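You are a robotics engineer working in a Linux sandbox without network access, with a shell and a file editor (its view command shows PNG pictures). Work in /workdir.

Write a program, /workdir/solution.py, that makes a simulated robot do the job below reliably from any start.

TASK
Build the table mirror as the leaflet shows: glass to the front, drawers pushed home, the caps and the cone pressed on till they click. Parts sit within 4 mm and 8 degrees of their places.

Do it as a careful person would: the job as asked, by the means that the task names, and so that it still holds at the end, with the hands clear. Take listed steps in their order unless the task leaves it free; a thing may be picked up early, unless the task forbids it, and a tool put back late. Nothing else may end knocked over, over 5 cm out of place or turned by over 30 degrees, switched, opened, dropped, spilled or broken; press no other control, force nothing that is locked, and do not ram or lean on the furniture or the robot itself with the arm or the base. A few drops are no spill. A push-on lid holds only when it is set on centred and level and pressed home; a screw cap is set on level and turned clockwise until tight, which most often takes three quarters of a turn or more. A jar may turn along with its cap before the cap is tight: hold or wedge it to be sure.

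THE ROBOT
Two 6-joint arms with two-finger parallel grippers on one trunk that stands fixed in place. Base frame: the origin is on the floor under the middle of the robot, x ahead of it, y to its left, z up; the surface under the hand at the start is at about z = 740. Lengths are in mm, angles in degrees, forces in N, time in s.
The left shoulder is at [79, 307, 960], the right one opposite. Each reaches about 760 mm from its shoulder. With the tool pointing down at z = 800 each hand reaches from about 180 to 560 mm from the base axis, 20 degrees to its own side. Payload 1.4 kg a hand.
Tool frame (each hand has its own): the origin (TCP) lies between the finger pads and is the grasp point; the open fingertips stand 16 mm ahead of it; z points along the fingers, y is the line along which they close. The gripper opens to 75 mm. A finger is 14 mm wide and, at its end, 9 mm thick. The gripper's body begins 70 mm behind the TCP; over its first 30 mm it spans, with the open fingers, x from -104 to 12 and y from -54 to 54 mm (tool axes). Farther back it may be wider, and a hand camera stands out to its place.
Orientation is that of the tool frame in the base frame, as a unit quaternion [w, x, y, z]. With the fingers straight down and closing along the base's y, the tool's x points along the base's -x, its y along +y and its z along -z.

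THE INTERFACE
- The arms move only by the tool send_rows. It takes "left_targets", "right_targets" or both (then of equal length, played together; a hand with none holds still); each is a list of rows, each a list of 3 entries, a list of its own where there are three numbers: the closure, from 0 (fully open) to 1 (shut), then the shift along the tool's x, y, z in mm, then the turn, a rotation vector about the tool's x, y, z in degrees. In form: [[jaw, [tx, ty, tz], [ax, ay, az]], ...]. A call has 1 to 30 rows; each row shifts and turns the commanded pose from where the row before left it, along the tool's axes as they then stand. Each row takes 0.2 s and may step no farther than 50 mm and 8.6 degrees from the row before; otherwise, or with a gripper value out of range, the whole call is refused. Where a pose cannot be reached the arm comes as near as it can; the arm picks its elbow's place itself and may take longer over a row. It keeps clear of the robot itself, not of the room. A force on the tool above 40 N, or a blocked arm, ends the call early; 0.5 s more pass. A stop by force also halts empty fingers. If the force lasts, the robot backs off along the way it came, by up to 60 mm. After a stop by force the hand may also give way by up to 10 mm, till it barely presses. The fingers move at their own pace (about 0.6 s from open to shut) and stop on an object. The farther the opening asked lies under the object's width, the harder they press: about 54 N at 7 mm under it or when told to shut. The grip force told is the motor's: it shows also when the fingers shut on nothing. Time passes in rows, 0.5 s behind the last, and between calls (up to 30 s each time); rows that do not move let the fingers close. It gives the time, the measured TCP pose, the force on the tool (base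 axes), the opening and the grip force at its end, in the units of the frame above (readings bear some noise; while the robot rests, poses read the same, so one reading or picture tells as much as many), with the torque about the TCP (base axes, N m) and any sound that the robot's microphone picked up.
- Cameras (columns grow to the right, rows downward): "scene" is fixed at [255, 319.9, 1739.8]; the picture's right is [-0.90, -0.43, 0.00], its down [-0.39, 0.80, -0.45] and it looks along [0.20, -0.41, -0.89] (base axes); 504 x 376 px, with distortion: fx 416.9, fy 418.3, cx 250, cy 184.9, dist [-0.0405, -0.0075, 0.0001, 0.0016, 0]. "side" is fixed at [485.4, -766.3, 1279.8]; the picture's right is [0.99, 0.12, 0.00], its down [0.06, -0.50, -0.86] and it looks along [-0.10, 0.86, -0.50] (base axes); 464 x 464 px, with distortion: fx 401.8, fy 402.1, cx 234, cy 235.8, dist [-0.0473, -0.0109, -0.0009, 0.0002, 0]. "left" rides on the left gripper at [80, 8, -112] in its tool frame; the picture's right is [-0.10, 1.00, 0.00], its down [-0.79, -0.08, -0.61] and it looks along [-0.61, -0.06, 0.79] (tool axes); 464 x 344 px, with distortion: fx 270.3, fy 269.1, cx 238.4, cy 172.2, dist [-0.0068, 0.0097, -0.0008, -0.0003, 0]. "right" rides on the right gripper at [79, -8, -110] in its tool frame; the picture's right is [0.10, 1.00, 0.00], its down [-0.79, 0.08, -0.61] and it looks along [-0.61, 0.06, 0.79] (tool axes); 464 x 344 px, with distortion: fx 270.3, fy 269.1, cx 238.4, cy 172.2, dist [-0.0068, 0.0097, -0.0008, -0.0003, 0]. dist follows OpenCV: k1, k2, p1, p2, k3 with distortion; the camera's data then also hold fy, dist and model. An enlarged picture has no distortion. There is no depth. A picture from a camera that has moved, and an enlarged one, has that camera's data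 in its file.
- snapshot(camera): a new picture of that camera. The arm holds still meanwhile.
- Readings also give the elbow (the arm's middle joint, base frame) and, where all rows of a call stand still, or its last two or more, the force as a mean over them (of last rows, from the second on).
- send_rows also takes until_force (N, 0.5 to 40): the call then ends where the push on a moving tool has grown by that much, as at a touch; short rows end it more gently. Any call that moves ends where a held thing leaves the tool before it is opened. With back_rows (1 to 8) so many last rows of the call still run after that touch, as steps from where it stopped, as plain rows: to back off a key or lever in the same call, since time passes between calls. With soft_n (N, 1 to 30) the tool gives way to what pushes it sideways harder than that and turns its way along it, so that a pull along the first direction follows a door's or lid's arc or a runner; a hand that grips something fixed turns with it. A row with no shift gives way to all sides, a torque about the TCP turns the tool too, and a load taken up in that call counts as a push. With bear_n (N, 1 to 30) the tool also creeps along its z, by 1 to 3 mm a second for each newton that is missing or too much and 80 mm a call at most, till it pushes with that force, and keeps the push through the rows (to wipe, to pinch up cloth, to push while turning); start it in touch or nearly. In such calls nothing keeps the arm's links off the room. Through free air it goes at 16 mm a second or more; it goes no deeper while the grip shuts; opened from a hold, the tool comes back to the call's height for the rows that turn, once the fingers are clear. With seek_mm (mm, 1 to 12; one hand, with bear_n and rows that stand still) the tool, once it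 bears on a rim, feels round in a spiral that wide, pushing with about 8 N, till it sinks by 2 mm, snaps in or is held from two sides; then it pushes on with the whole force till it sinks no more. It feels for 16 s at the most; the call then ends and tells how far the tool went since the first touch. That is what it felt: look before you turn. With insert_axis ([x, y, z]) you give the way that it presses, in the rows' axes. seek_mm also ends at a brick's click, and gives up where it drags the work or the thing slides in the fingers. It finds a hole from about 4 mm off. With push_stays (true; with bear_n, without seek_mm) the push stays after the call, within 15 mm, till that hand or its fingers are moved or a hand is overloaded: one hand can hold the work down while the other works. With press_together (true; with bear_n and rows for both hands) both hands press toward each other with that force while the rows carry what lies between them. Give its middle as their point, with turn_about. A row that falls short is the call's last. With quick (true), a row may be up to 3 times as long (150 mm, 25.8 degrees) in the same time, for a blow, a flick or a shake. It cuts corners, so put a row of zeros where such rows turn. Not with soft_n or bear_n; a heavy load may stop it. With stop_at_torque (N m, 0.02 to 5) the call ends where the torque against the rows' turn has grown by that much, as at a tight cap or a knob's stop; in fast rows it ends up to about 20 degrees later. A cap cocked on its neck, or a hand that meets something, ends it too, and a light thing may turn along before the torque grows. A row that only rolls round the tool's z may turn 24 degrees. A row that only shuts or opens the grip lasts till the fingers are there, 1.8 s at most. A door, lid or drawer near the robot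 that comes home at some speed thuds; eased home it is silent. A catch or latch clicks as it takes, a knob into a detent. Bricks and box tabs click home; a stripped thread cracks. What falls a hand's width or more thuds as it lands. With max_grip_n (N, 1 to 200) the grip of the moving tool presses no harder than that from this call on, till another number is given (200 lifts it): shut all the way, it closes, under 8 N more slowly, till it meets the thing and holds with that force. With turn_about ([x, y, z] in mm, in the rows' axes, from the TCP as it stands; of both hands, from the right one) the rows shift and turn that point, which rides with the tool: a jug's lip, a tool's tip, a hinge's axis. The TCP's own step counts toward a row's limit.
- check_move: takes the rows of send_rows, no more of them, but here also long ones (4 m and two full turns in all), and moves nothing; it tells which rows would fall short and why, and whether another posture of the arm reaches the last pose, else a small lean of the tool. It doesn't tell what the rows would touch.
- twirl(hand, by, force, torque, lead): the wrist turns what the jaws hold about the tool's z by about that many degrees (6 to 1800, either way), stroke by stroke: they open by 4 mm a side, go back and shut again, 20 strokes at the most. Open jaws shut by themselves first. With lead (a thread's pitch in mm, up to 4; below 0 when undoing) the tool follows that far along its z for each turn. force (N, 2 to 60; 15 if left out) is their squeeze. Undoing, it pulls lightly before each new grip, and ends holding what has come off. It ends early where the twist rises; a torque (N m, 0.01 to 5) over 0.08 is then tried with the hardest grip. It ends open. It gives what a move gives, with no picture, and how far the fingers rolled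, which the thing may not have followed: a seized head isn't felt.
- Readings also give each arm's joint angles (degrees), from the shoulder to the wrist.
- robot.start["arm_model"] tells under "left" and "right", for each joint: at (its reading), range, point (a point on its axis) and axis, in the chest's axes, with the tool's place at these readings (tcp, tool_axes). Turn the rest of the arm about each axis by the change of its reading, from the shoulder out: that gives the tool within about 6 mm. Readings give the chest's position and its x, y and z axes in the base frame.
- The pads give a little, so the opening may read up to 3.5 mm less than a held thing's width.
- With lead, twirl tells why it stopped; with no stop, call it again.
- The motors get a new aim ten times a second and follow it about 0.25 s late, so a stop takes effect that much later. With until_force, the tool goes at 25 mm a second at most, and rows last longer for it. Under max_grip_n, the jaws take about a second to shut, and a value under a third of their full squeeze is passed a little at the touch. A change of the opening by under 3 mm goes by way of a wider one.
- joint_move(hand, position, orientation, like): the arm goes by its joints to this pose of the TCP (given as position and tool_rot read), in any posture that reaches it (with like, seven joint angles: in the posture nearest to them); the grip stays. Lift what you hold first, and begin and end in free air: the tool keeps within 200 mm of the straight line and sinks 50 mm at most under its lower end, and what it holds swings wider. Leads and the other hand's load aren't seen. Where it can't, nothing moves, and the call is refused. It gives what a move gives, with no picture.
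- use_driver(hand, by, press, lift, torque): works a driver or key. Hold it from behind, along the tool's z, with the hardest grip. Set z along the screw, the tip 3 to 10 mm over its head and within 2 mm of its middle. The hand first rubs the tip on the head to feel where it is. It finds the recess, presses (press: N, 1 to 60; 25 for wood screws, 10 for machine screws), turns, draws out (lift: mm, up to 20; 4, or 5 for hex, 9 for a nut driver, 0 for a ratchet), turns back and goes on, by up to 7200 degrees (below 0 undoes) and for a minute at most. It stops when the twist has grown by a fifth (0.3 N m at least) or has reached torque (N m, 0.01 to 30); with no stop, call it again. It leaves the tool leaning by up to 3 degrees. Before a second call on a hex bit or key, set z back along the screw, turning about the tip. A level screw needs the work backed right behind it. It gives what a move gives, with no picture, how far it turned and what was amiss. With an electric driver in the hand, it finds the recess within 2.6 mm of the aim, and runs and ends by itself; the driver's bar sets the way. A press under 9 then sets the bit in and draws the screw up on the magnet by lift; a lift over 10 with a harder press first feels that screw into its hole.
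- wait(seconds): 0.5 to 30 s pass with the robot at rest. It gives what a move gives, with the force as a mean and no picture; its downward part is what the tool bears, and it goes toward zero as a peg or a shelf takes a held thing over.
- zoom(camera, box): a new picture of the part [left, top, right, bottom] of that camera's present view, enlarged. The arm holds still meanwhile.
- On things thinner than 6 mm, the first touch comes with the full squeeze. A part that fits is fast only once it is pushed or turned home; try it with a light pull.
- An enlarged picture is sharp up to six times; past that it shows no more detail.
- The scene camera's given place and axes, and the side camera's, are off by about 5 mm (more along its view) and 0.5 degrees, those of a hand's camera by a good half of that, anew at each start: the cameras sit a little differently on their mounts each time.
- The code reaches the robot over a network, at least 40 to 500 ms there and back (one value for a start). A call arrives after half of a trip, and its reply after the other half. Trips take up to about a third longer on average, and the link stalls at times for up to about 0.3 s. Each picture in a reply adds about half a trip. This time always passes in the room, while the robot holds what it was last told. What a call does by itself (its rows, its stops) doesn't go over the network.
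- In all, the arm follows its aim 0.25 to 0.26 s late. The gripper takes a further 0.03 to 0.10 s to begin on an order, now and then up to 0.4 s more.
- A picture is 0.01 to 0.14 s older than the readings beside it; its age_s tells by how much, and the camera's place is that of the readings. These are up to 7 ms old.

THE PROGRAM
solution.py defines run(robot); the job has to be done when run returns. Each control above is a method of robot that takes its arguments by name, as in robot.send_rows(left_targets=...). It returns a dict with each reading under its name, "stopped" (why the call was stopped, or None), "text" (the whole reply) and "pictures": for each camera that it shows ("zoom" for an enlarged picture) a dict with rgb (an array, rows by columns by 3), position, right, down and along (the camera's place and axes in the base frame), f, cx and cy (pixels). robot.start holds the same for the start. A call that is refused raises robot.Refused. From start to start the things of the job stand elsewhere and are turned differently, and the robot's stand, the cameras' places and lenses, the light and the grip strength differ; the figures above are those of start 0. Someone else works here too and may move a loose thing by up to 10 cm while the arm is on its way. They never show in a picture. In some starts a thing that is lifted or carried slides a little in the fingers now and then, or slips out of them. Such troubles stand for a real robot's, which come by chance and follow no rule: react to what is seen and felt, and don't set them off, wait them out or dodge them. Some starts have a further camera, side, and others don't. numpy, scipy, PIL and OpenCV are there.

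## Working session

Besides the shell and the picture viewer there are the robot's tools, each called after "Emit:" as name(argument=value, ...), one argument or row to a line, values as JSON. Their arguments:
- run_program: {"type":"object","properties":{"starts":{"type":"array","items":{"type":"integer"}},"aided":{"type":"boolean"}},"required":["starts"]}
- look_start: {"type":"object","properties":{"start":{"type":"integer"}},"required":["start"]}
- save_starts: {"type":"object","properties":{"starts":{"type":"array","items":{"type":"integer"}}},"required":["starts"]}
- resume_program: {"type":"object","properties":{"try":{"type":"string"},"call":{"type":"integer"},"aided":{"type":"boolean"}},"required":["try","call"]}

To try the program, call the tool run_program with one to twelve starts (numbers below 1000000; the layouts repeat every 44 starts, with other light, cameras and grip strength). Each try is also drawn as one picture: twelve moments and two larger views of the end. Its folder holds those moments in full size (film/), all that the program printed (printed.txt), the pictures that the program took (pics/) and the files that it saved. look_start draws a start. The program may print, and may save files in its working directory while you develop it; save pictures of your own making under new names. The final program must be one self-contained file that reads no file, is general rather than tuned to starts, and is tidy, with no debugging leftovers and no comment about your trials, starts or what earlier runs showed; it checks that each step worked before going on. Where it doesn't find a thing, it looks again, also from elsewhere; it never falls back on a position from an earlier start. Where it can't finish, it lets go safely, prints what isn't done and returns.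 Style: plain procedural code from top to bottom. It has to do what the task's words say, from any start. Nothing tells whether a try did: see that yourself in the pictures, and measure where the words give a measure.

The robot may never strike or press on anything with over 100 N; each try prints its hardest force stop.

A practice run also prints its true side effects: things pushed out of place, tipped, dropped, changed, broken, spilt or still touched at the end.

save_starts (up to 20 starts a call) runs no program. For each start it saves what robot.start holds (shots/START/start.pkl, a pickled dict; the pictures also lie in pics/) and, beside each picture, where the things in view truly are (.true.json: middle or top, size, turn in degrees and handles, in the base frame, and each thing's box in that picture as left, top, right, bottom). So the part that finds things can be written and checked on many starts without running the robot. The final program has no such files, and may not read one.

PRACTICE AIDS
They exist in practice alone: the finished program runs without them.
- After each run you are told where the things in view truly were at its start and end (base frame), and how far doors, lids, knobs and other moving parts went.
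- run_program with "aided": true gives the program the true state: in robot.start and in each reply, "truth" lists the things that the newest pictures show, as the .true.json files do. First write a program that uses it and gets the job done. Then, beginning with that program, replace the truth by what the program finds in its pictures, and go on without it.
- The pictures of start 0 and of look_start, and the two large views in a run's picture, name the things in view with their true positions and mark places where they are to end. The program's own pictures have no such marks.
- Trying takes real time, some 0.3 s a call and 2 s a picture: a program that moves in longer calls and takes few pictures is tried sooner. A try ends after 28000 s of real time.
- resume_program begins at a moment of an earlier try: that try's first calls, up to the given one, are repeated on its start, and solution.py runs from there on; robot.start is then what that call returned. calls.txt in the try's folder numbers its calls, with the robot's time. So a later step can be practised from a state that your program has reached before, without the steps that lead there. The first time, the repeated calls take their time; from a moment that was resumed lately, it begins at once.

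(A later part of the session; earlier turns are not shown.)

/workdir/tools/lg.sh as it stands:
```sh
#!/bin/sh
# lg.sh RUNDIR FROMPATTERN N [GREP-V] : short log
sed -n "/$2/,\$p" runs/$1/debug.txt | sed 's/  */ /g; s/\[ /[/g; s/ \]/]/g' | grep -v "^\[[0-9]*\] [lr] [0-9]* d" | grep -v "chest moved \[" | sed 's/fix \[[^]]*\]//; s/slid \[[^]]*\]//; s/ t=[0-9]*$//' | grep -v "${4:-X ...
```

```bash
cd /workdir; cat src/plan.py; cat src/debug.py
```

```text
from move import *


# ---------------------------------------------------------------- choosing hand, grip and place

DRAWER_OUT = 42.0     # how far a drawer still stands out when the fingers let go of it
CLEAR = 7.0           # how far before its seat's mouth a part is lined up
DEPTH = {'drawer': DRAWER_LENGTH - DRAWER_OUT, 'cone': 7.5, 'dish': 4.0, 'post': 22.0, 'mirror': FORK_DEPTH, 'cap': CAP_DEPTH}


def grip(at, heading, pitch, width, cost, seats=True, back=48):
    """A way to hold a part, with the pads' middle at a point of it; the hand stands back so far to look."""
    return {'G': tool_down(at, heading, pitch) @ pose((0, 0, -3)), 'pitch': pitch, 'width': width, 'cost': cost,
            'seats': seats, 'back': pose((0, 0, -back))}


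def grips_of(kind):
    if kind == 'chest':
        return [grip(at + (68,), heading, pitch, 22.4, abs(pitch - 10) / 30 + (heading % 180 == 0) * 0.6)
                for at in SOCKETS for heading in (0, 90, 180, 270) for pitch in (-12, 0, 12, 24, 36)]
    if kind == 'drawer':
        return ([grip((0, 4 + pitch / 4, 21), 90, pitch, 58, abs(pitch - 30) / 20 + max(21 - pitch, 0) / 3, back=72 - pitch / 3)
                 for pitch in range(-6, 45, 6)]
                + [grip((0, y, 17), heading, pitch, 58, abs(pitch - 15) / 30 + abs(y - 45) / 60, False)
                   for y in (18, 45, 72) for heading in (90, -90) for pitch in (-12, 0, 15, 30, 40)]
                + [grip(at, heading + turn, pitch, 3, 3, False) for turn in (0, 180) for pitch in (0, 15, 30, 40)
                   for at, heading in (((0, 88.5, 24), 0), ((-27.5, 45, 24), 90), ((27.5, 45, 24), 90))])
    if kind == 'post':
        return [grip((0, 0, 66), heading, pitch, 13.8, abs(pitch - 24) / 20 + heading / 900)
                for heading in (0, 90) for pitch in (0, 12, 24, 36, 48)]
    if kind == 'mirror':
        return [grip(rot((0, side * angle, 0)) @ (0, 0, 46), 90 + 90 * side, pitch, 9.8, abs(angle) / 40 + (pitch < 0) * 0.5)
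                for side in (-1, 1) for pitch, angle in ((-30, 0), (-30, -25), (-15, 0), (0, 0), (15, 0), (30, 0), (30, 25),
                                                         (45, 20), (45, 40), (56, 40))]
    height, width = {'dish': (19.5, 44.2), 'cone': (16, 23.8), 'cap': (15.5, 26.6)}[kind]
    return [grip((0, 0, height), 0, pitch, width, abs(pitch - 12) / 25) for pitch in (-12, -5, 3, 12, 22, 30, 37, 44)]


GRIPS = {kind_of(name): grips_of(kind_of(name)) for name in PARTS}


def twins(name):
    """The turns of a part that leave it the same."""
    step = 15 if kind_of(name) in ROUND else 180 if kind_of(name) == 'post' else 360
    return np.array([pose(turn=(0, 0, yaw)) for yaw in range(0, 360, step)])


def pick_turns(name):
    """The turns in which a part may be taken, with their costs: the mirror and the small parts may rock into the grip."""
    leans = np.array({'mirror': (0, 5, 9, 12, 15), 'cone': (0, -10, 10), 'cap': (0, -10, 10)}.get(kind_of(name), (0,)))
    turns = np.array([twin @ pose(turn=(lean, 0, 0)) for lean in leans for twin in twins(name)])
    return turns, np.repeat((leans / 6) ** 2, len(twins(name)))


def lift_of(name, T):
    """The shift that frees a part at pose T."""
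    return T[..., :3, 2] * 22 if name == 'mirror' else UP * (27 if kind_of(name) == 'post' else 20)


def opening(name, way):
    return min(75, way['width'] + (38 if name == 'mirror' else 20))


def along(T, shift):
    out = np.array(T)
    out[..., :3, 3] += shift
    return out


def reach_cost(hand, poses):
    """Cost of coming near the joints' limits or the trunk, and of a stretched arm, which is unsteady."""
    joints = [joints_for(hand, T) for T in poses]
    margin = np.min([margin_of(q) for q in joints], axis=0)
    stretch = np.maximum(44 - np.minimum(joints[0][..., 2], joints[1][..., 2]), 0)
    corners = np.array([ARM[hand]['mount'][:, 3], (12, -54, -67, 1), (12, 54, -67, 1), (12, 0, 0, 1)]).T
    room = np.min([np.maximum(T[..., 0, :] @ corners - (192, 176, 176, 176), T[..., 2, :] @ corners - 873).min(axis=-1)
                   for T in poses], axis=0)
    cost = (np.maximum(14 - margin, 0) ** 2 + np.maximum(14 - room, 0) ** 2 + 1.5 * stretch ** 2) / 40
    return np.where((margin > 0) & (room > 0), cost, np.inf)


def stops_of(part, way, shift):
    """Tool poses at a part's pose (or poses): holding it, with it shifted clear, and standing back from it."""
    T = part @ way['G']
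    return T, along(T, shift), T @ way['back']


def room_cost(room):
    return np.inf if room < 2.5 else max(14 - room, 0) ** 2 / 25


def out_of_sight(hand, T, spot, but):
    """Whether another thing stands between the spot and the camera of the hand at T."""
    eye = apply(T, ARM[hand]['mount'][:3, 3])
    return any(hidden_by(shape, at, eye, spot[None], grow)[0] for shape, at, grow in screens(but, 4.0))


def pick_room(hand, name, way, part):
    stops = stops_of(part, way, lift_of(name, part))
    room = min(min(room_round(hand_at(hand, T, gap), [name]), arm_room(hand, T), trunk_room(hand, T),
                   over_ground(hand_at(hand, T, 0)[2:]) - 6)
               for T, gap in zip(stops + stops[:1], (opening(name, way), way['width'], opening(name, way), way['width'])))
    return min(room, 6) if out_of_sight(hand, stops[2], stops[0][:3, 3], [name]) else room


def place_room(hand, name, way, part, shift, onto):
    stops, shape = stops_of(part, way, shift), shape_of(name)
    hands = [hand_at(hand, T, min(75, way['width'] + 10)) for T in stops]
    room = min(min(room_round(pieces[2:], [name]), arm_room(hand, T, [name]), trunk_room(hand, T), over_ground(pieces[2:]) - 6,
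                   room_round(pieces[:2], [name] + onto), room_round(pieces[:2], [name]) + 7 * bool(onto))
               for T, pieces in zip(stops, hands))
    room = min(room, room_round([(shape, part), (shape, along(part, shift))], [name, *onto, *(SEATED if onto else ())]))
    screened = onto and out_of_sight(hand, stops[1], part[:3, 3] + shift, [name, 'chest', 'post 1', 'post 2'])
    return min(room, 4) if screened else room


def reach_table(name, parts, shift, ways):
    """Cost of reaching each pose of a part with each hand and grip."""
    return np.array([[reach_cost(hand, stops_of(parts, way, shift)) for way in ways] for hand in SIDE])


def plan_carry(name, goals, costs, shift, onto=(), then=None):
    """The best hand, grip, turn to take the part in and goal to bring it to (along -shift), or None.

    then gives a further cost for a goal; it is asked only about the promising ones.
    After troubles, chance has a say, so that the same one is not met again.
    """
    in_hand = HELD.get('name') == name
    ways = [way for way in ([HELD['way']] if in_hand else GRIPS[kind_of(name)]) if way['seats'] or not onto]
    if not ways:
        return None
    if in_hand:
        turns, taking = [np.eye(4)], np.array([[[0.0 if hand == HELD['hand'] else np.inf]] for hand in SIDE])
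    else:
        turns, turn_costs = pick_turns(name)
        starts = PLACE[name] @ turns
        taking = reach_table(name, starts, lift_of(name, starts), ways) + turn_costs + [[way['cost']] for way in ways]
        taking += np.random.default_rng(JOB['troubles']).random(taking.shape) * min(JOB['troubles'], 3)
    leaving = reach_table(name, goals, shift, ways) + costs
    checked, asked = set(), []
    while len(checked) < 400:
        total = taking.min(axis=2) + leaving.min(axis=2)
        h, w = np.unravel_index(total.argmin(), total.shape)
        hand, i, j = list(SIDE)[h], taking[h, w].argmin(), leaving[h, w].argmin()
        if np.isinf(total[h, w]):
            break
        if not in_hand and ('take', h, w, i) not in checked:
            checked.add(('take', h, w, i))
            taking[h, w, i] += room_cost(pick_room(hand, name, ways[w], starts[i]))
        elif ('leave', h, w, j) not in checked:
            checked.add(('leave', h, w, j))
            leaving[h, w, j] += room_cost(place_room(hand, name, ways[w], goals[j], shift, list(onto)))
        elif then and j not in asked:
            asked.append(j)
            further = max(then(goals[j]) - costs[j] - 1.5, 0)
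            leaving[:, :, alike(goals, goals[j], 0.1, 35)] += min(further, 5)
            leaving[:, :, j] += max(further - 5, 0)
            if len(asked) == 15:
                leaving[:, :, np.setdiff1d(np.arange(len(goals)), asked)] = np.inf
        else:
            return {'hand': hand, 'way': ways[w], 'turn': turns[i], 'goal': goals[j], 'cost': total[h, w]}
    return None


def free_room(name, poses, but=(), outline_pts=None):
    """How far a part at each pose would lie from the other things; below 0 where it is off the board."""
    cell, corner, board = 3.0, np.array([-420.0, -330.0]), inv(PLACE['board'])
    free = np.ones((220, 280), np.uint8)
    for other in PLACE:
        if other not in ('board', name, *but):
            pts = (apply(board @ PLACE[other], shape_of(other)['corners'])[:, :2] - corner) / cell
            cv2.fillConvexPoly(free, cv2.convexHull(pts.round().astype(np.int32)), 0)
    distance = np.minimum(cv2.distanceTransform(free, cv2.DIST_L2, 5), 300) * cell
    own = shape_of(name)['probes'] if outline_pts is None else outline_pts
    own = own[np.unique(np.round(own[:, :2] / 12), axis=0, return_index=True)[1]]
    pts = ((board @ poses)[:, :2] @ np.c_[own, np.ones(len(own))].T).transpose(0, 2, 1)
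    i, j = np.clip((pts - corner) / cell, 0, (279, 219)).round().astype(int).transpose(2, 0, 1)
    off_board = (np.abs(pts) > (294, 144)).any(axis=(1, 2))
    return np.where(off_board & (outline_pts is None), -1, distance[j, i].min(axis=1))


def board_poses(step, yaws):
    spots = box(np.arange(-270, 271, step), np.arange(-120, 121, step), (0,))
    return PLACE['board'] @ np.array([pose(p, (0, 0, yaw)) for p in spots for yaw in yaws])


LANE = box(np.linspace(-110, 110, 20), np.linspace(-175, 55, 20), (0,))     # what the work needs round the chest


def lane_of(chest):
    return apply(chest, LANE)


def entry_of(name, seat):
    """Where the hand lets go of a part that goes to this seat, and the shift that has it clear of the seat."""
    clear = DEPTH[kind_of(name)] + CLEAR
    return (seat @ pose((0, -DRAWER_OUT, 3)), FRONT * clear) if name in DRAWERS else (seat, UP * clear)


def work_costs(chests):
    """Cost of reaching all the open seats for each pose of the chest."""
    total = 0
    for name in [name for name in PARTS[1:] if name not in SEATED and name in PLACE]:
        ways = [way for way in GRIPS[kind_of(name)] if way['seats']]
        turns, turn_costs = pick_turns(name)
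        starts = PLACE[name] @ turns
        taking = (reach_table(name, starts, lift_of(name, starts), ways) + turn_costs).min(axis=2)
        if kind_of(name) not in STAND_SEATS:
            taking = np.minimum(taking, 5)
        entry, shift = entry_of(name, seats_of(name)[-name.endswith('2')])
        goals = chests[:, None] @ entry @ twins(name)[::1 + (kind_of(name) in ROUND)]
        leaving = reach_table(name, goals, chests[:, None, :3, :3] @ shift, ways).min(axis=3)
        total = total + np.minimum((leaving + (taking + [way['cost'] for way in ways])[:, :, None]).min(axis=(0, 1)), 60)
    return total


def askew(poses):
    """Cost of facing away from the robot."""
    return 3 * (1 + poses[:, 1, 0]) + 25 * np.maximum(poses[:, 1, 0] + 0.45, 0)


def chest_costs(poses):
    """How ill each pose of the chest suits the work: all seats should be in easy reach, with room in front."""
    room = free_room('chest', poses, ['dish', *SEATED])
    by_drawers = free_room('chest', poses, [name for name in PLACE if name not in DRAWERS or name in SEATED])
    lane = free_room('chest', poses, ['dish', *DRAWERS, *SEATED], LANE)
    in_front = sum(free_room('chest', poses, [n for n in PLACE if n != name or n in SEATED], LANE) < 3 for name in DRAWERS)
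    costs = np.where(room < 5, np.inf, np.maximum(22 - room, 0) ** 2 / 40 + np.maximum(45 - by_drawers, 0) ** 2 / 100
                     + (lane < 3) * 5 + 2 * in_front ** 2 + askew(poses))
    chosen = np.argsort(costs)[:min(500, np.isfinite(costs).sum())]
    work = np.full(len(poses), np.inf)
    work[chosen] = work_costs(poses[chosen])
    return costs + work


def whereabouts(name):
    return tool_pose(HELD['hand'])[:3, 3] if HELD.get('name') == name else middle_of(*thing(name))


def spare_poses(name, avoid=None):
    """Free poses for putting a part by, on the board or in the stand, with their costs."""
    kind = kind_of(name)
    if kind in STAND_SEATS:
        poses = np.array([PLACE['stand'] @ seat for seat in STAND_SEATS[kind] if 'stand' in PLACE]).reshape(-1, 4, 4)
        room = np.array([room_round([(shape_of(name), T)], [name, 'stand']) for T in poses])
    else:
        poses = board_poses(30, (0,) if kind in ROUND else range(0, 360, 30))
        room = free_room(name, poses, SEATED if name == 'chest' else ())
    middles = poses @ np.r_[shape_of(name)['middle'], 1]
    costs = np.maximum(30 - room, 0) ** 2 / 100 + np.linalg.norm(middles[:, :3] - whereabouts(name), axis=1) / 150
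    if avoid is not None and kind not in STAND_SEATS:
        distance = np.linalg.norm(middles[:, None, :2] - avoid[None, :, :2], axis=2).min(axis=1)
        costs += np.clip(shape_of(name)['radius'] + 10 - distance, 0, 40) / 2
    keep = room > 8
    return (poses[keep][:, None] @ twins(name)).reshape(-1, 4, 4), np.repeat(costs[keep], len(twins(name)))


def plan_detour(name, goals, costs, shift, onto=()):
    """A plan to put the part by where it can be taken again for one of the goals."""
    poses, spare_costs = spare_poses(name)
    if not len(poses):
        return None
    ways = [way for way in GRIPS[kind_of(name)] if way['seats'] or not onto]
    onward = (reach_table(name, goals, shift, ways) + costs).min(axis=2) + [way['cost'] for way in ways]
    onward = (reach_table(name, poses, lift_of(name, poses), ways) + onward[:, :, None]).min(axis=(0, 1))
    if kind_of(name) in ROUND:
        onward = np.repeat(onward.reshape(-1, len(twins(name))).min(axis=1), len(twins(name)))

    def then(spot):
        places, held = dict(PLACE), dict(HELD)
        PLACE[name] = spot
        HELD.clear()
        plan = plan_carry(name, goals, costs, shift, onto)
        PLACE.pop(name)
        PLACE.update(places)
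        HELD.update(held)
        return plan['cost'] + spare_costs[np.abs(poses - spot).sum(axis=(1, 2)).argmin()] if plan else np.inf

    return plan_carry(name, poses, spare_costs + onward, 20 * UP, then=then)
# ================================================================ development only
import pickle as _pk, time as _time, os as _os, traceback as _tb, zlib as _zl
np.set_printoptions(precision=1, suppress=True, linewidth=220)
_D = {'n': 0, 'log': None, 'rec': None, 'truth': {}, 'looks': 0, 't0': _time.time(), 'views': [], 'depth': 0}


def _say(*a):
    if _D['log'] is None:
        _D['log'] = open('debug.txt', 'w')
    print(f"[{_D['n']}]", *a, file=_D['log'], flush=True)


def _truth_of(name):
    key = {'chest': 'chest', 'mirror': 'round', 'drawer': name.split()[0] + ' mini', 'post': 'mirror post', 'cap': 'post cap',
           'dish': 'dish', 'cone': 'cone', 'stand': 'stand', 'board': 'board'}[kind_of(name)]
    return [t for t in _D.get('last', []) if key in t['name']]


def _rel(name, T):
    """estimate and truth in the chest's frame"""
    if 'chest' not in PLACE and HELD.get('name') != 'chest':
        return ''
    C = PLACE.get('chest', T)
    mid = lambda n, X: apply(X, (0, 0, 37) if n == 'chest' else shape_of(n)['middle'])
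    est = mid(name, T)
    if name == 'chest':
        tr = _truth_of(name)
        return f"est {est} y{yaw_of(T):.1f} t{tilt_of(T):.1f}" + (f" true {tr[0]['centre']} y{tr[0]['yaw']} t{tr[0]['tilt']}" if tr else '')
    out = f"inchest {apply(inv(C), T[:3, 3])} r{rotvec(inv(C) @ T)}"
    tc, tr = _truth_of('chest'), _truth_of(name)
    if tc and tr:
        off = np.array(tc[0]['centre']) - mid('chest', C)
        t = min(tr, key=lambda t: np.linalg.norm(t['centre'] - off - est))
        out += f" err {(est + off - t['centre']) @ C[:3, :3]} ttilt {t.get('tilt')}"
    return out


_command = command
def command(control, **kw):
    if not _os.environ.get('REPLAY'):
        with open('states.pkl', 'ab') as f:
            _pk.dump((_D['n'], {k: v for k, v in JOB.items() if k not in ('robot', 'now', 'views', 'screens')}, ARM, HELD, SEATED, PLACE, DOUBT, DONE), f)
    _D['n'] += 1
    r = _command(control, **kw)
    if _D['rec'] is None:
        _D['rec'] = open('replies.pkl', 'wb') if not _os.environ.get('REPLAY') else False
        if _D['rec']:
            _pk.dump(JOB['robot'].start, _D['rec'])
    if _D['rec']:
        slim = dict(r, pictures={c: dict(p, rgb=cv2.imencode('.png', p['rgb'])[1]) for c, p in r.get('pictures', {}).items()})
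        _pk.dump((control, kw, slim), _D['rec']); _D['rec'].flush()
    if r.get('truth'):
        _D['last'] = r['truth']
    if control in ('send_rows', 'wait'):
        h = 'left' if 'left_targets' in kw else 'right'
        rows = kw.get(h + '_targets', [])
        opts = {k: v for k, v in kw.items() if 'targets' not in k}
        extra = {k: v for k, v in r.items() if not k.startswith(('left', 'right', 'chest')) and k not in ('text', 'clock', 'pictures', 'truth') and v}
        net = np.sum([row[1] for row in rows], axis=0) @ read_pose(h)[:3, :3].T if rows else 0
        _say(f"  {h[0]} {len(rows)} d{net} {opts or ''} p{np.array(r[h + '_position'])} F{np.array(r[h + '_force'])} gap {r[h + '_finger_gap']} {extra or ''}")
    return r


_take_view = take_view
def take_view(camera, box=None):
    v = _take_view(camera, box)
    _D['views'].append(v)
    return v


def _overlay(view, things, others, text=''):
    im = view['rgb'][..., ::-1].copy()
    if things:
        pts, _, _, owner = outline(view, things, others, 5)
        for p in project(view, pts)[0]:
            cv2.circle(im, (int(p[0] * 16), int(p[1] * 16)), 8, (0, 255, 255), -1, cv2.LINE_AA, 4)
    cv2.putText(im, text, (3, 14), 0, 0.45, (255, 255, 255), 1)
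    return im


_match_room = match_room
def match_room(*a):
    _D['fit'] = _match_room(*a)
    return _D['fit']


_locate = locate
def locate(*a, **k):
    r = _locate(*a, **k)
    _D.setdefault('loc', []).append(f"{r['score']:.2f}({r['share']:.2f},{r['colour']:.2f},{r['amount']:.0f})")
    return r


_look = look
def look(hand, name=None, *a, **k):
    _D['views'], _D['loc'], _D['fit'] = [], [], None
    before, was, held = tool_pose(hand), dict(PLACE), HELD.get('T')
    t = _time.time()
    verdict = _look(hand, name, *a, **k)
    T, fit = tool_pose(hand), _D['fit']
    _say(f"LOOK {hand[0]} {name} {verdict} fix {as_vector(T @ inv(before), T[:3, 3])[:3]}"
         + (f" m {fit['matched']:.0f}/{fit['amount'].sum():.0f}" if fit else ''), *_D['loc'])
    if name and verdict == 'found':
        d = as_vector(PLACE[name] @ inv(was[name]), middle_of(*thing(name)))
        _say(f"   {name} moved{' MUCH' if abs(d).max() > 2 else ''} {d} {_rel(name, PLACE[name])}")
    if HELD.get('hand') == hand:
        d = as_vector(HELD['T'] @ inv(held), np.zeros(3))
        _say(f"   held {HELD['name']} slid{' MUCH' if abs(d).max() > 2.5 else ''} {d} {_rel(HELD['name'], T @ HELD['T'])}")
    ims = [_overlay(v, [thing(n) for n in PLACE] + load_of(hand, T), [p + (1.0,) for p in gripper_at(T, read_gap(hand))],
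                    f"{_D['n']} {name}") for v in _D['views']]
    _os.makedirs('dbg', exist_ok=True)
    cv2.imwrite(f"dbg/{_D['n']:04d}.jpg", np.hstack([im[:344] if len(im) >= 344 else np.pad(im, ((0, 344 - len(im)), (0, 0), (0, 0))) for im in ims]), [1, 90])
    return verdict


_measure = measure
def measure(name, *a):
    _D['loc'] = []
    at, plain = _measure(name, *a)
    _say('MEASURE', name, plain, *_D['loc'], 'NONE' if at is None else
         f"off {middle_of(shape_of(name), at) - middle_of(shape_of(name), seat_near(name, at))} " + _rel(name, PLACE['chest'] @ at))
    return at, plain


_push = push
def push(hand, *a, **k):
    lag = _push(hand, *a, **k)
    _say('   lag', lag @ PLACE['chest'][:3, :3] if 'chest' in PLACE else lag)
    return lag


_went_in = went_in
def went_in(name, *a):
    r = _went_in(name, *a)
    _say('WENT_IN' if r else 'STUCK', name, JOB['heard'].split())
    return r


_take_stock = take_stock
def take_stock(view, names):
    _D['loc'] = []
    r = _take_stock(view, names)
    _say('STOCK missing', [n for n in names if n not in PLACE], '; '.join(f"{n} {_rel(n, PLACE[n])}" for n in PLACE if n == 'chest'))
    _os.makedirs('dbg', exist_ok=True)
    cv2.imwrite(f"dbg/{_D['n']:04d}s.jpg", _overlay(view, [thing(n) for n in PLACE], []), [1, 90])
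    return r


def _traced(name):
    inner = globals()[name]
    def outer(*a, **k):
        _say(name.upper(), *[x for x in a if isinstance(x, str)],
             *[f"{x['hand']} pitch {x['way']['pitch']} w {x['way']['width']} cost {x['cost']:.1f}"
               for x in a if isinstance(x, dict) and 'way' in x], f"t={_time.time() - _D['t0']:.0f}")
        try:
            return inner(*a, **k)
        except Trouble as e:
            if not getattr(e, 'said', False):
                _say('TROUBLE', e); e.said = True
            raise
    globals()[name] = outer


for _n in ('survey', 'calibrate', 'take', 'line_up', 'let_go', 'put_down', 'set_chest', 'push_home', 'bring', 'recover', 'inspect', 'centre_mirror', 'next_step'):
    if _n in globals():
        _traced(_n)

def restore(robot, run_dir, n):
    """state of an earlier try after its call n"""
    with open(f'/workdir/runs/{run_dir}/states.pkl', 'rb') as f:
        while True:
            st = _pk.load(f)
            if st[0] == n:
                break
    for store, saved in zip((JOB, ARM, HELD, SEATED, PLACE, DOUBT, DONE), st[1:]):
        store.clear()
        store.update(saved)
    JOB.update(robot=robot, now=robot.start, heard=JOB.get('heard', ''), troubles=JOB.get('troubles', 0))
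    _D['n'] = n
    cv2.setNumThreads(1)
    if 'left_position' not in robot.start:
        command('wait', seconds=0.5)


_run = run
def run(robot):
    try:
        if _os.path.exists('/workdir/hook.py'):
            exec(open('/workdir/hook.py').read(), globals())
        _run(robot)
    except Exception:
        _say(_tb.format_exc())
        print('CRASH', _tb.format_exc().splitlines()[-1])
    _say(f"END t={_time.time() - _D['t0']:.0f} cpu={_time.process_time():.0f}")
```

```bash
cd /workdir; cat src/see.py
```

```text
from shape import *
from scipy.linalg import block_diag


# ---------------------------------------------------------------- pictures and outline matching

def make_view(pic):
    """A picture without distortion, as a view."""
    rgb = np.ascontiguousarray(pic['rgb'])
    K = np.array([[pic['f'], 0, pic['cx']], [0, pic.get('fy', pic['f']), pic['cy']], [0, 0, 1.0]])
    if pic.get('dist') is not None:
        maps = cv2.initUndistortRectifyMap(K, np.array(pic['dist'], float), None, K, rgb.shape[1::-1], cv2.CV_32F)
        rgb = cv2.remap(rgb, *maps, cv2.INTER_LINEAR, borderMode=cv2.BORDER_REPLICATE)
    u, _, vt = np.linalg.svd(np.c_[pic['right'], pic['down'], pic['along']])
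    told = shifted(np.eye(4), pic['position'])
    told[:3, :3] = u @ vt
    return view_of(rgb, K, told)


def view_of(rgb, K, told):
    """A picture with its camera and its gradients."""
    tone = cv2.GaussianBlur(np.log(rgb.astype(np.float32) + 25), (0, 0), 0.8)
    tone = 2.0 * tone - tone.mean(axis=2, keepdims=True)
    gx, gy = (cv2.Sobel(tone, cv2.CV_32F, *d, scale=1 / 8) for d in ((1, 0), (0, 1)))
    floor = max(0.006, 2.5 * float(np.median(np.sqrt((gx * gx + gy * gy).mean(axis=2)))))
    return {'rgb': rgb, 'K': K, 'told': told, 'cam': told, 'gx': gx, 'gy': gy, 'floor': floor,
            'size': np.array(rgb.shape[1::-1])}


def project(view, pts):
    c = apply(inv(view['cam']), pts)
    depth = np.maximum(c[..., 2], 1.0)
    return c[..., :2] / depth[..., None] * np.diag(view['K'])[:2] + view['K'][:2, 2], depth


def at_height(view, uv, z):
    """Where the rays through the pixels meet a level plane."""
    rays = np.c_[(uv - view['K'][:2, 2]) / np.diag(view['K'])[:2], np.ones(len(uv))] @ view['cam'][:3, :3].T
    eye = view['cam'][:3, 3]
    return eye + rays * ((z - eye[2]) / np.minimum(rays[:, 2], -0.05))[:, None]


def in_picture(view, uv, border=3):
    return ((uv >= border) & (uv <= view['size'] - 1 - border)).all(axis=-1)


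def unhidden(view, pts, own, others):
    eye = view['cam'][:3, 3]
    keep = np.arange(len(pts))
    for (shape, T), grow in [(o, -0.25) for o in own] + [(o[:2], o[2]) for o in others]:
        keep = keep[~hidden_by(shape, T, eye, pts[keep], grow)]
    return keep


def outline(view, things, others=(), spacing=4.0, border=3):
    """Points on the edges of (shape, pose) things that the view shows: place, direction, weight, thing."""
    parts = []
    for k, (shape, T) in enumerate(things):
        sight = unit(apply(inv(T), view['cam'][:3, 3]) - shape['edge'])
        a, b = np.sum(sight * shape['n1'], axis=1), np.sum(sight * shape['n2'], axis=1)
        rim = a * b < 0
        i = np.flatnonzero(rim | (shape['sharp'] & (np.minimum(a, b) > 0.1)))
        pts, way = apply(T, shape['edge'][i]), shape['way'][i] @ T[:3, :3].T
        uv, depth = project(view, pts)
        span = np.linalg.norm(project(view, pts + way)[0] - uv, axis=1) * shape['length'][i]
        span[~in_picture(view, uv, border) | (depth < 20)] = 0
        chosen = np.diff(np.cumsum(np.minimum(span / spacing, 1)) // 1, prepend=0) > 0
        weight = np.where(rim[i], 1.0, 0.5) * np.clip(span / spacing, 1, 3)
        parts.append(np.c_[pts, way, weight, np.full(len(i), k)][chosen])
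    rows = np.vstack(parts)
    rows = rows[unhidden(view, rows[:, :3], things, others)]
    return rows[:, :3], rows[:, 3:6], rows[:, 6], rows[:, 7].astype(int)


def edge_normals(view, pts, way):
    uv = project(view, pts)[0]
    t = unit(project(view, pts + 0.1 * way)[0] - uv)
    return uv, np.c_[-t[:, 1], t[:, 0]]


def edge_strength(view, gx, gy, nx, ny):
    """How clearly there is an edge across the normal, and the raw gradient."""
    across = np.sqrt(np.mean((gx * nx + gy * ny) ** 2, axis=-1))
    along = np.sqrt(np.mean((gy * nx - gx * ny) ** 2, axis=-1))
    g = np.maximum(across - 1.5 * along, 0)
    return g / (g + 2 * view['floor']), across


def edges_near(view, uv, normal, reach):
    """Offsets (px) and strengths of the edges met along each normal."""
    steps = np.arange(-reach - 1, reach + 2, dtype=np.float32)
    side = np.c_[normal[:, 1], -normal[:, 0]]
    gx = gy = 0
    for s in (-1.5, 0, 1.5):
        at = ((uv + s * side)[:, None] + steps[None, :, None] * normal[:, None]).astype(np.float32)
        gx = gx + cv2.remap(view['gx'], at, None, cv2.INTER_LINEAR) / 3
        gy = gy + cv2.remap(view['gy'], at, None, cv2.INTER_LINEAR) / 3
    strength, g = edge_strength(view, gx, gy, normal[:, 0, None, None], normal[:, 1, None, None])
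    a, b, c = g[:, :-2], g[:, 1:-1], g[:, 2:]
    peak = (b > a) & (b >= c) & (strength[:, 1:-1] > 0.2)
    offset = steps[1:-1] + np.where(peak, 0.5 * (a - c) / np.minimum(a - 2 * b + c, -1e-9), 0)
    return offset, np.where(peak, strength[:, 1:-1], 0)


def best_edges(offset, strength, expected, sigma):
    like = strength ** 2 * np.exp(-0.5 * ((offset - expected[:, None]) / sigma[:, None]) ** 2)
    i, j = np.arange(len(like)), like.argmax(axis=1)
    return offset[i, j], strength[i, j], like[i, j]


def pixel_slopes(view, pts, normal, pivot):
    """Pixels along the normals for each mm of shift and each degree of turn about the pivot."""
    R = view['cam'][:3, :3]
    c = (pts - view['cam'][:3, 3]) @ R
    n = normal * np.diag(view['K'])[:2]
    d = (np.c_[n, -np.sum(n * c[:, :2], axis=1) / c[:, 2]] / c[:, 2:]) @ R.T
    return np.c_[d, np.radians(np.cross(pts - pivot, d))]


def motion(x, pivot):
    return pose(pivot + x[:3], x[3:]) @ pose(-pivot)


def as_vector(M, pivot):
    return np.r_[apply(M, pivot) - pivot, rotvec(M)]


def adjust(views, bodies, slacks, others, pivot, cov, start=None, blur=(3, 2, 1.4, 1.1)):
    """Lay the edges of bodies, each a list of (shape, pose) things, on those in the views of one camera.

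    The bodies share one motion about the pivot (covariance cov: the camera's error), and each has one of
    its own about its middle (covariances slacks); start holds first guesses of these motions.
    Gives the motions and their covariances, and each thing's amount of edges in view and matched share.
    """
    prior = block_diag(*[np.linalg.inv(c) for c in [cov] + list(slacks)])
    pivots = np.array([pivot] + [middle_of(*body[0]) for body in bodies])
    body_of = np.repeat(np.arange(len(bodies)), [len(body) for body in bodies]) + 1
    moves = list(start or [np.eye(4)] * len(pivots))
    info, share, amount = prior, np.zeros(len(body_of)), np.zeros(len(body_of))
    for sigma in blur:
        now = [thing for body, M in zip(bodies, moves[1:]) for thing in moved(moves[0] @ M, body)]
        centres = np.array([apply(M, p) for M, p in zip(moves, pivots)])
        rows = []
        for view in views:
            pts, way, weight, owner = outline(view, now, others)
            if len(pts):
                uv, normal = edge_normals(view, pts, way)
                J = np.zeros((len(pts), len(pivots), 6))
                J[:, 0] = pixel_slopes(view, pts, normal, centres[0])
                J[np.arange(len(pts)), body_of[owner]] = pixel_slopes(
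                    view, pts, normal, apply(moves[0], centres[body_of[owner]]))
                noise = np.hypot(0.9, 0.25 * view['K'][0, 0] / project(view, pts)[1])
                rows.append((J.reshape(len(pts), -1), weight, owner, noise)
                            + edges_near(view, uv, normal, int(3 * sigma * noise.max()) + 3))
        if not rows:
            break
        widest = max(row[4].shape[1] for row in rows)
        rows = [row[:4] + tuple(np.pad(a, ((0, 0), (0, widest - a.shape[1]))) for a in row[4:]) for row in rows]
        J, weight, owner, noise, offset, strength = (np.concatenate(x) for x in zip(*rows))
        x0 = np.concatenate([as_vector(M, p) for M, p in zip(moves, pivots)])
        x = np.zeros(len(x0))
        for _ in range(4):
            found, clear, like = best_edges(offset, strength, J @ x, sigma * noise)
            w = 0.25 * weight * like / noise ** 2
            info = prior + J.T @ (w[:, None] * J)
            x = np.linalg.solve(info, J.T @ (w * found) - prior @ x0)
        moves = [motion(d, p) @ M for d, p, M in zip(x.reshape(-1, 6), centres, moves)]
        fits = np.minimum(clear / 0.5, 1) * np.exp(-0.5 * ((found - J @ x) / (1.3 * noise)) ** 2)
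        amount = np.bincount(owner, weight, len(body_of))
        share = np.bincount(owner, weight * fits, len(body_of)) / np.maximum(amount, 1e-6)
    full = np.linalg.inv(info)
    return {'moves': moves, 'covs': [full[i:i + 6, i:i + 6] for i in range(0, len(full), 6)],
            'share': share, 'amount': amount}


def spread(*sigmas):
    return np.diag(np.square(np.array(sigmas, float)))


def cov_about(cov, T, point):
    """A covariance of motions in the frame T, as one in base axes about the point."""
    J = block_diag(T[:3, :3], T[:3, :3])
    J[:3, 3:] = np.radians(np.cross(T[:3, :3].T, point - T[:3, 3])).T
    return J @ cov @ J.T


EXACT = spread(*[0.001] * 6)


# ---------------------------------------------------------------- coarse search by edges and colours

# log(red / green), log(blue / green) and their spreads
COLOURS = {'white': (0.03, -0.05, 0.05, 0.06), 'felt': (-0.11, -0.16, 0.06, 0.07), 'gold': (0.21, -0.52, 0.12, 0.2),
           'yellow': (0.16, -0.72, 0.11, 0.2), 'blue': (-0.52, 0.28, 0.22, 0.14), 'green': (-0.5, -0.18, 0.16, 0.11),
           'pink': (0.52, 0.14, 0.2, 0.13), 'purple': (0.19, 0.46, 0.12, 0.22), 'rose': (0.3, 0.05, 0.12, 0.08),
           'wood': (0.18, -0.28, 0.08, 0.1), 'black': (0.0, 0.0, 0.12, 0.16)}
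DIRECTIONS = 8
LAYER = {name: DIRECTIONS + i for i, name in enumerate(COLOURS)}


def chroma(rgb):
    """log(red / green), log(blue / green) and the light; in the dark the cameras overstate the first two."""
    tone = np.log(cv2.GaussianBlur(rgb.astype(np.float32), (0, 0), 0.7) + 4)
    light = tone.max(axis=2)
    boost = 1 + 0.45 * np.clip(4.3 - light, 0, 1.3)
    return (tone[..., 0] - tone[..., 1]) / boost, (tone[..., 2] - tone[..., 1]) / boost, light


def colour_map(view, name):
    if 'chroma' not in view:
        view['chroma'] = chroma(view['rgb'])
    a, b, light = view['chroma']
    a0, b0, sa, sb = COLOURS[name]
    cast = view.get('cast', (0, 0))
    like = np.exp(-0.5 * (((a - a0 - cast[0]) / sa) ** 2 + ((b - b0 - cast[1]) / sb) ** 2) ** 2 / 3)
    if name == 'black':
        return np.maximum(like * np.clip((4.6 - light) / 0.4, 0, 1), light < 3.3).astype(np.float32)
    dark = (4.1 if name == 'white' else 3.5) - 0.6 * view.get('shaded', False)
    glare = 0.0 if name == 'felt' else 0.5 * (view['rgb'].min(axis=2) > 232)
    return np.maximum(like * np.clip((light - dark) / 0.4, 0, 1), glare).astype(np.float32)


def score_layers(view, soft, masked):
    """Edge strength by direction and likeness to each colour, softened; a rim and the mask say nothing."""
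    if 'layers' not in view:
        xx, xy, yy = ((a * b).mean(axis=2) for a, b in ((view['gx'],) * 2, (view['gx'], view['gy']), (view['gy'],) * 2))
        edges = []
        for a in np.arange(DIRECTIONS) * np.pi / DIRECTIONS:
            c, s = float(np.cos(a)), float(np.sin(a))
            across = np.maximum(xx * c * c + 2 * xy * c * s + yy * s * s, 0)
            g = np.maximum(np.sqrt(across) - 1.5 * np.sqrt(np.maximum(xx + yy - across, 0)), 0)
            edges.append(g * g / (g * g + 4 * view['floor'] ** 2))
        view['layers'] = {0: edges + [colour_map(view, name) for name in COLOURS]}
    if (soft, masked) not in view['layers']:
        disc = cv2.getStructuringElement(cv2.MORPH_ELLIPSE, (2 * int(soft * 0.7) + 1,) * 2)
        layers = [cv2.GaussianBlur(cv2.dilate(m, disc) if i < DIRECTIONS else m, (0, 0), 0.6 * soft)
                  for i, m in enumerate(view['layers'][0])]
        layers = np.pad(np.array(layers, np.float32), ((0, 0), (1, 1), (1, 1)), constant_values=0.3)
        if masked and 'mask' in view:
            layers[:, 1:-1, 1:-1][:, view['mask']] = 0.3
        view['layers'][soft, masked] = layers
    return view['layers'][soft, masked]


def skin_points(view, things, others, count, border=2):
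    """Up to count points on each thing's visible skin, with their colours' layers and their things."""
    rows = []
    for k, (shape, T) in enumerate(things):
        sight = unit(apply(inv(T), view['cam'][:3, 3]) - shape['skin'])
        pts = apply(T, shape['skin'])
        uv, depth = project(view, pts)
        facing = np.sum(sight * shape['skin_normal'], axis=1) > 0.2
        i = np.flatnonzero(facing & in_picture(view, uv, border) & (depth > 20))
        i = i[np.isin(shape['skin_colour'][i], list(LAYER))]
        for colour in np.unique(shape['skin_colour'][i]):
            j = i[shape['skin_colour'][i] == colour]
            j = j[::int(np.sqrt(len(i) * len(j)) / count) + 1]
            rows.append(np.c_[pts[j], np.full(len(j), LAYER[colour]), np.full(len(j), k)])
    rows = np.vstack(rows + [np.zeros((0, 5))])
    rows = rows[unhidden(view, rows[:, :3], things, others)]
    return rows[:, :3], rows[:, 3].astype(int), rows[:, 4].astype(int)


def search(view, things, others, pivot, cov, tries=3000, masked=True, keep=3):
    """The best few (score, motion) for the things, drawn at random with covariance cov.

    They are then improved step by step; with keep 0 the best draw is given as it is.
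    """
    rng = np.random.default_rng(1)
    root = np.linalg.cholesky(cov)
    pts, way, weight, _ = outline(view, things, others, 6.0, -30)
    skin, colour, _ = skin_points(view, things, others, 60, -30)
    if len(pts) < 6:
        return []
    thin, lean = slice(None, None, len(pts) // 260 + 1), slice(None, None, len(skin) // 140 + 1)
    pts, way, weight, skin, colour = pts[thin], way[thin], weight[thin], skin[lean], colour[lean]
    normal = edge_normals(view, pts, way)[1]
    layer = np.r_[np.round(np.arctan2(normal[:, 1], normal[:, 0]) / np.pi * DIRECTIONS).astype(int) % DIRECTIONS, colour]
    slopes = pixel_slopes(view, pts, normal, pivot) @ root
    sight = slopes.T @ slopes / len(pts)
    weight = np.r_[0.6 * weight / weight.sum(), np.full(len(skin), 0.4 / max(len(skin), 1))].astype(np.float32)
    pts = (np.vstack([pts, skin]) - pivot).astype(np.float32)
    back, (width, height), K = inv(view['cam']), view['size'], view['K'].astype(np.float32)

    def scores(z, soft):
        layers = score_layers(view, soft, masked)
        x = z @ root.T
        R = (back[:3, :3] @ Rotation.from_rotvec(np.radians(x[:, 3:])).as_matrix()).astype(np.float32)
        c = R @ pts.T + apply(back, pivot + x[:, :3]).astype(np.float32)[:, :, None]
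        depth = np.maximum(c[:, 2], 1)
        u = np.clip(c[:, 0] / depth * K[0, 0] + K[0, 2] + 1.5, 0, width + 1).astype(np.int32)
        v = np.clip(c[:, 1] / depth * K[1, 1] + K[1, 2] + 1.5, 0, height + 1).astype(np.int32)
        return layers[layer, v, u] @ weight - 0.003 * np.sum(z * z, axis=1)

    scatter = np.sqrt(np.trace(sight))
    soft = 6.0 if scatter > 16 else 3.0 if scatter > 5 else 1.5
    z = np.vstack([np.zeros((1, 6)), 1.2 * rng.standard_normal((tries, 6))])
    first = scores(z, soft)
    if not keep:
        return [(first.max(), motion(root @ z[first.argmax()], pivot))]
    z = z[np.argsort(-first)[:max(3, tries // 150)]]
    while soft >= 1.5:
        step = np.linalg.cholesky(np.linalg.inv(4 * np.eye(6) + sight / (0.6 * soft) ** 2))
        for shrink in (1.0, 1.0, 0.6, 0.35):
            trial = z[:, None] + shrink * rng.standard_normal((len(z), 30, 6)) @ step.T
            trial[:, 0] = z
            s = scores(trial.reshape(-1, 6), soft).reshape(len(z), -1)
            z, best = trial[np.arange(len(z)), s.argmax(axis=1)], s.max(axis=1)
        order = np.argsort(-best)[:max(3, len(z) * 2 // 3)]
        z, best, soft = z[order], best[order], soft / 2
    chosen = []
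    for i in range(len(z)):
        if all((z[i] - z[j]) @ sight @ (z[i] - z[j]) > 4 for j in chosen):
            chosen.append(i)
    return [(best[i], motion(root @ z[i], pivot)) for i in chosen[:keep]]


def colour_share(view, things, others):
    """How much of the things' visible skin has the colours that it should have."""
    pts, layer, _ = skin_points(view, things, others, 150)
    if len(pts) < 5:
        return 0.0
    u, v = np.round(project(view, pts)[0]).astype(int).T
    like = score_layers(view, 1.5, False)[layer, v + 1, u + 1]
    return float(np.average(like, weights=np.bincount(layer)[layer] ** -0.7))


def locate(views, body, others, cov, tries=1500, masked=True):
    """Search for a body round its supposed pose, first in the last view: its motion and how well it fits."""
    pivot = middle_of(*body[0])
    best = {'move': np.eye(4), 'cov': cov, 'share': 0.0, 'amount': 0.0, 'colour': 0.0, 'score': 0.0}
    for _, M in search(views[-1], body, others, pivot, cov, tries, masked):
        fit = adjust(views, [body], [cov], others, pivot, EXACT, [np.eye(4), M], (2, 1.4, 1.1))
        colour = colour_share(views[-1], moved(fit['moves'][1], body), others)
        share = fit['share'] @ fit['amount'] / max(fit['amount'].sum(), 1)
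        score = share * (0.3 + 0.7 * colour)
        if score > best['score']:
            best = {'move': fit['moves'][1], 'cov': fit['covs'][1], 'share': share, 'amount': fit['amount'].sum(),
                    'colour': colour, 'score': score}
    return best
```

```bash
cd /workdir; sh tools/lg.sh 019_start0 PUSH_HOME 70
```

```text
[101] PUSH_HOME green drawer
[104] LOOK l chest found  m 790/1027 0.65(0.70,0.88,255)
[107] lag [-1.4 1.7 -0.2]
[108] lag [-1.2 0.7 0.3]
[109] lag [-1.4 0.6 -0.2]
[110] INSPECT
[113] LOOK l chest found  m 1323/1883 0.61(0.67,0.88,438)
[113] MEASURE green drawer True 0.73(0.84,0.81,269) off [-0.4 -2.7 -0.] inchest [-64.2 -52.6 12.] r[0.2 -0.1 0.2] err [-0.2 0.9 0.1] ttilt 0
[116] LOOK l chest found  m 1067/1446 0.69(0.73,0.93,364)
[116] MEASURE green drawer True 0.71(0.84,0.77,154) off [-0.4 -2.9 -0.1] inchest [-64.1 -52.8 12.] r[0.3 -0. 0.4] err [-0.2 0.8 0.1] ttilt 0
[120] LOOK r chest found  m 1085/1602 0.63(0.71,0.85,362)
[120] MEASURE green drawer True 0.70(0.77,0.87,244) off [-0.6 -3. 0.] inchest [-64.5 -53. 12.2] r[0.1 -0. 0.2] err [-0.4 0.4 0.5] ttilt 0
[120] TROUBLE not well seated: green drawer
[120] RECOVER
[122] SURVEY
[128] STOCK missing [] chest est [476.4 -72.2 785.9] y-89.3 t0.2 true [474.0, -73.0, 785.0] y-89.0 t0
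[128] NEXT_STEP
[128] PUSH_HOME green drawer
[130] LOOK r chest found  m 466/654 0.61(0.66,0.89,370)
[133] lag [-0.7 -0.5 0.3]
[134] INSPECT
[137] LOOK r chest found  m 1310/1847 0.59(0.72,0.75,394)
[137] chest moved MUCH [4.9 -0.7 0.1 0.4 -0.3 -1.1] est [480.3 -74.8 785.6] y-90.4 t0.3 true [478.0, -74.0, 785.0] y-90.0 t0
[137] MEASURE green drawer True 0.67(0.75,0.84,57) off [-0.4 4.1 0.] inchest [-64.6 -45.9 12.2] r[-0. 0. -0.3] err [-0.4 0.2 0.3] ttilt 0
[140] LOOK r chest found  m 1103/1504 0.62(0.72,0.80,373)
[140] MEASURE green drawer True 0.63(0.69,0.88,52) off [-0.2 4. 0.] inchest [-64.3 -46. 12.2] r[-0. 0. -0.2] err [-0.3 -0. 0.3] ttilt 0
[143] LOOK r chest found  m 1133/1579 0.59(0.76,0.68,358)
[143] MEASURE green drawer True 0.62(0.71,0.81,51) off [-0.5 4. 0.] inchest [-64.7 -46. 12.3] r[-0.1 -0. -0.3] err [-0.5 -0.2 0.5] ttilt 0
[143] TROUBLE not well seated: green drawer
[143] RECOVER
[145] SURVEY
[151] STOCK missing [] chest est [480.6 -73.7 786.] y-90.3 t0.3 true [478.0, -74.0, 785.0] y-90.0 t0
[151] NEXT_STEP
[151] PUSH_HOME green drawer
[153] LOOK r chest found  m 451/616 0.68(0.71,0.95,342)
[158] lag [0.6 0.4 -0.7]
[159] INSPECT
[162] LOOK r chest found  m 1279/1806 0.59(0.72,0.74,390)
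[162] chest moved MUCH [4.8 -1.3 -0.2 0.4 -0.4 -1.2] est [484.7 -76.4 785.6] y-91.6 t0.3 true [483.0, -76.0, 785.0] y-91.0 t0
[162] MEASURE green drawer True 0.60(0.68,0.84,53) off [-0.4 3.9 0.] inchest [-64.5 -46.1 12.2] r[-0. 0. -0.3] err [0.4 0.3 0.3] ttilt 0
[165] LOOK r chest found  m 1100/1503 0.62(0.72,0.79,380)
[165] MEASURE green drawer True 0.59(0.66,0.86,52) off [-0.2 3.9 0.] inchest [-64.3 -46.1 12.2] r[-0. 0. -0.2] err [0.6 0.2 0.3] ttilt 0
[168] LOOK r chest found  m 1144/1581 0.57(0.74,0.67,360)
[168] MEASURE green drawer True 0.59(0.68,0.81,51) off [-0.5 3.9 0.] inchest [-64.7 -46.1 12.3] r[-0.1 -0. -0.3] err [0.3 -0. 0.5] ttilt 0
[168] TROUBLE not well seated: green drawer
[168] RECOVER
[170] SURVEY
[176] STOCK missing [] chest est [485. -75.4 786.] y-91.5 t0.3 true [483.0, -76.0, 785.0] y-91.0 t0
[176] NEXT_STEP
[176] PUSH_HOME green drawer
[178] LOOK r chest found  m 457/619 0.68(0.70,0.95,348)
[183] lag [-0.7 -0.8 -1.1]
[184] INSPECT
[187] LOOK r chest found  m 1250/1779 0.59(0.71,0.74,390)
[187] chest moved MUCH [4. -0.5 -0.2 0.4 -0.4 -1.2] est [488.2 -77.3 785.6] y-92.8 t0.4 true [486.0, -77.0, 785.0] y-92.0 t0
[187] MEASURE green drawer True 0.64(0.73,0.82,55) off [-0.3 4.1 0.] inchest [-64.5 -45.9 12.2] r[-0. 0. -0.3] err [0.4 -0.3 0.3] ttilt 0
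[190] LOOK r chest found  m 1096/1490 0.63(0.74,0.79,372)
[190] MEASURE green drawer True 0.63(0.69,0.88,45) off [-0.2 4.1 0.] inchest [-64.3 -45.9 12.2] r[-0. 0. -0.2] err [0.5 -0.4 0.3] ttilt 0
[193] LOOK r chest found  m 1151/1597 0.57(0.75,0.66,362)
[193] MEASURE green drawer True 0.62(0.72,0.81,51) off [-0.5 4. 0.] inchest [-64.7 -46. 12.3] r[-0.1 -0. -0.3] err [0.2 -0.4 0.3] ttilt 0
[193] TROUBLE not well seated: green drawer
[193] RECOVER
[195] SURVEY
[201] STOCK missing [] chest est [488.5 -76.5 786.] y-92.7 t0.3 true [486.0, -77.0, 785.0] y-92.0 t0
[201] NEXT_STEP
[201] PUSH_HOME green drawer
[203] LOOK r chest found  m 470/634 0.69(0.71,0.96,351)
[206] lag [-0.2 -0.3 0.2]
[207] INSPECT
[210] LOOK r chest found  m 1234/1746 0.58(0.72,0.72,392)
```

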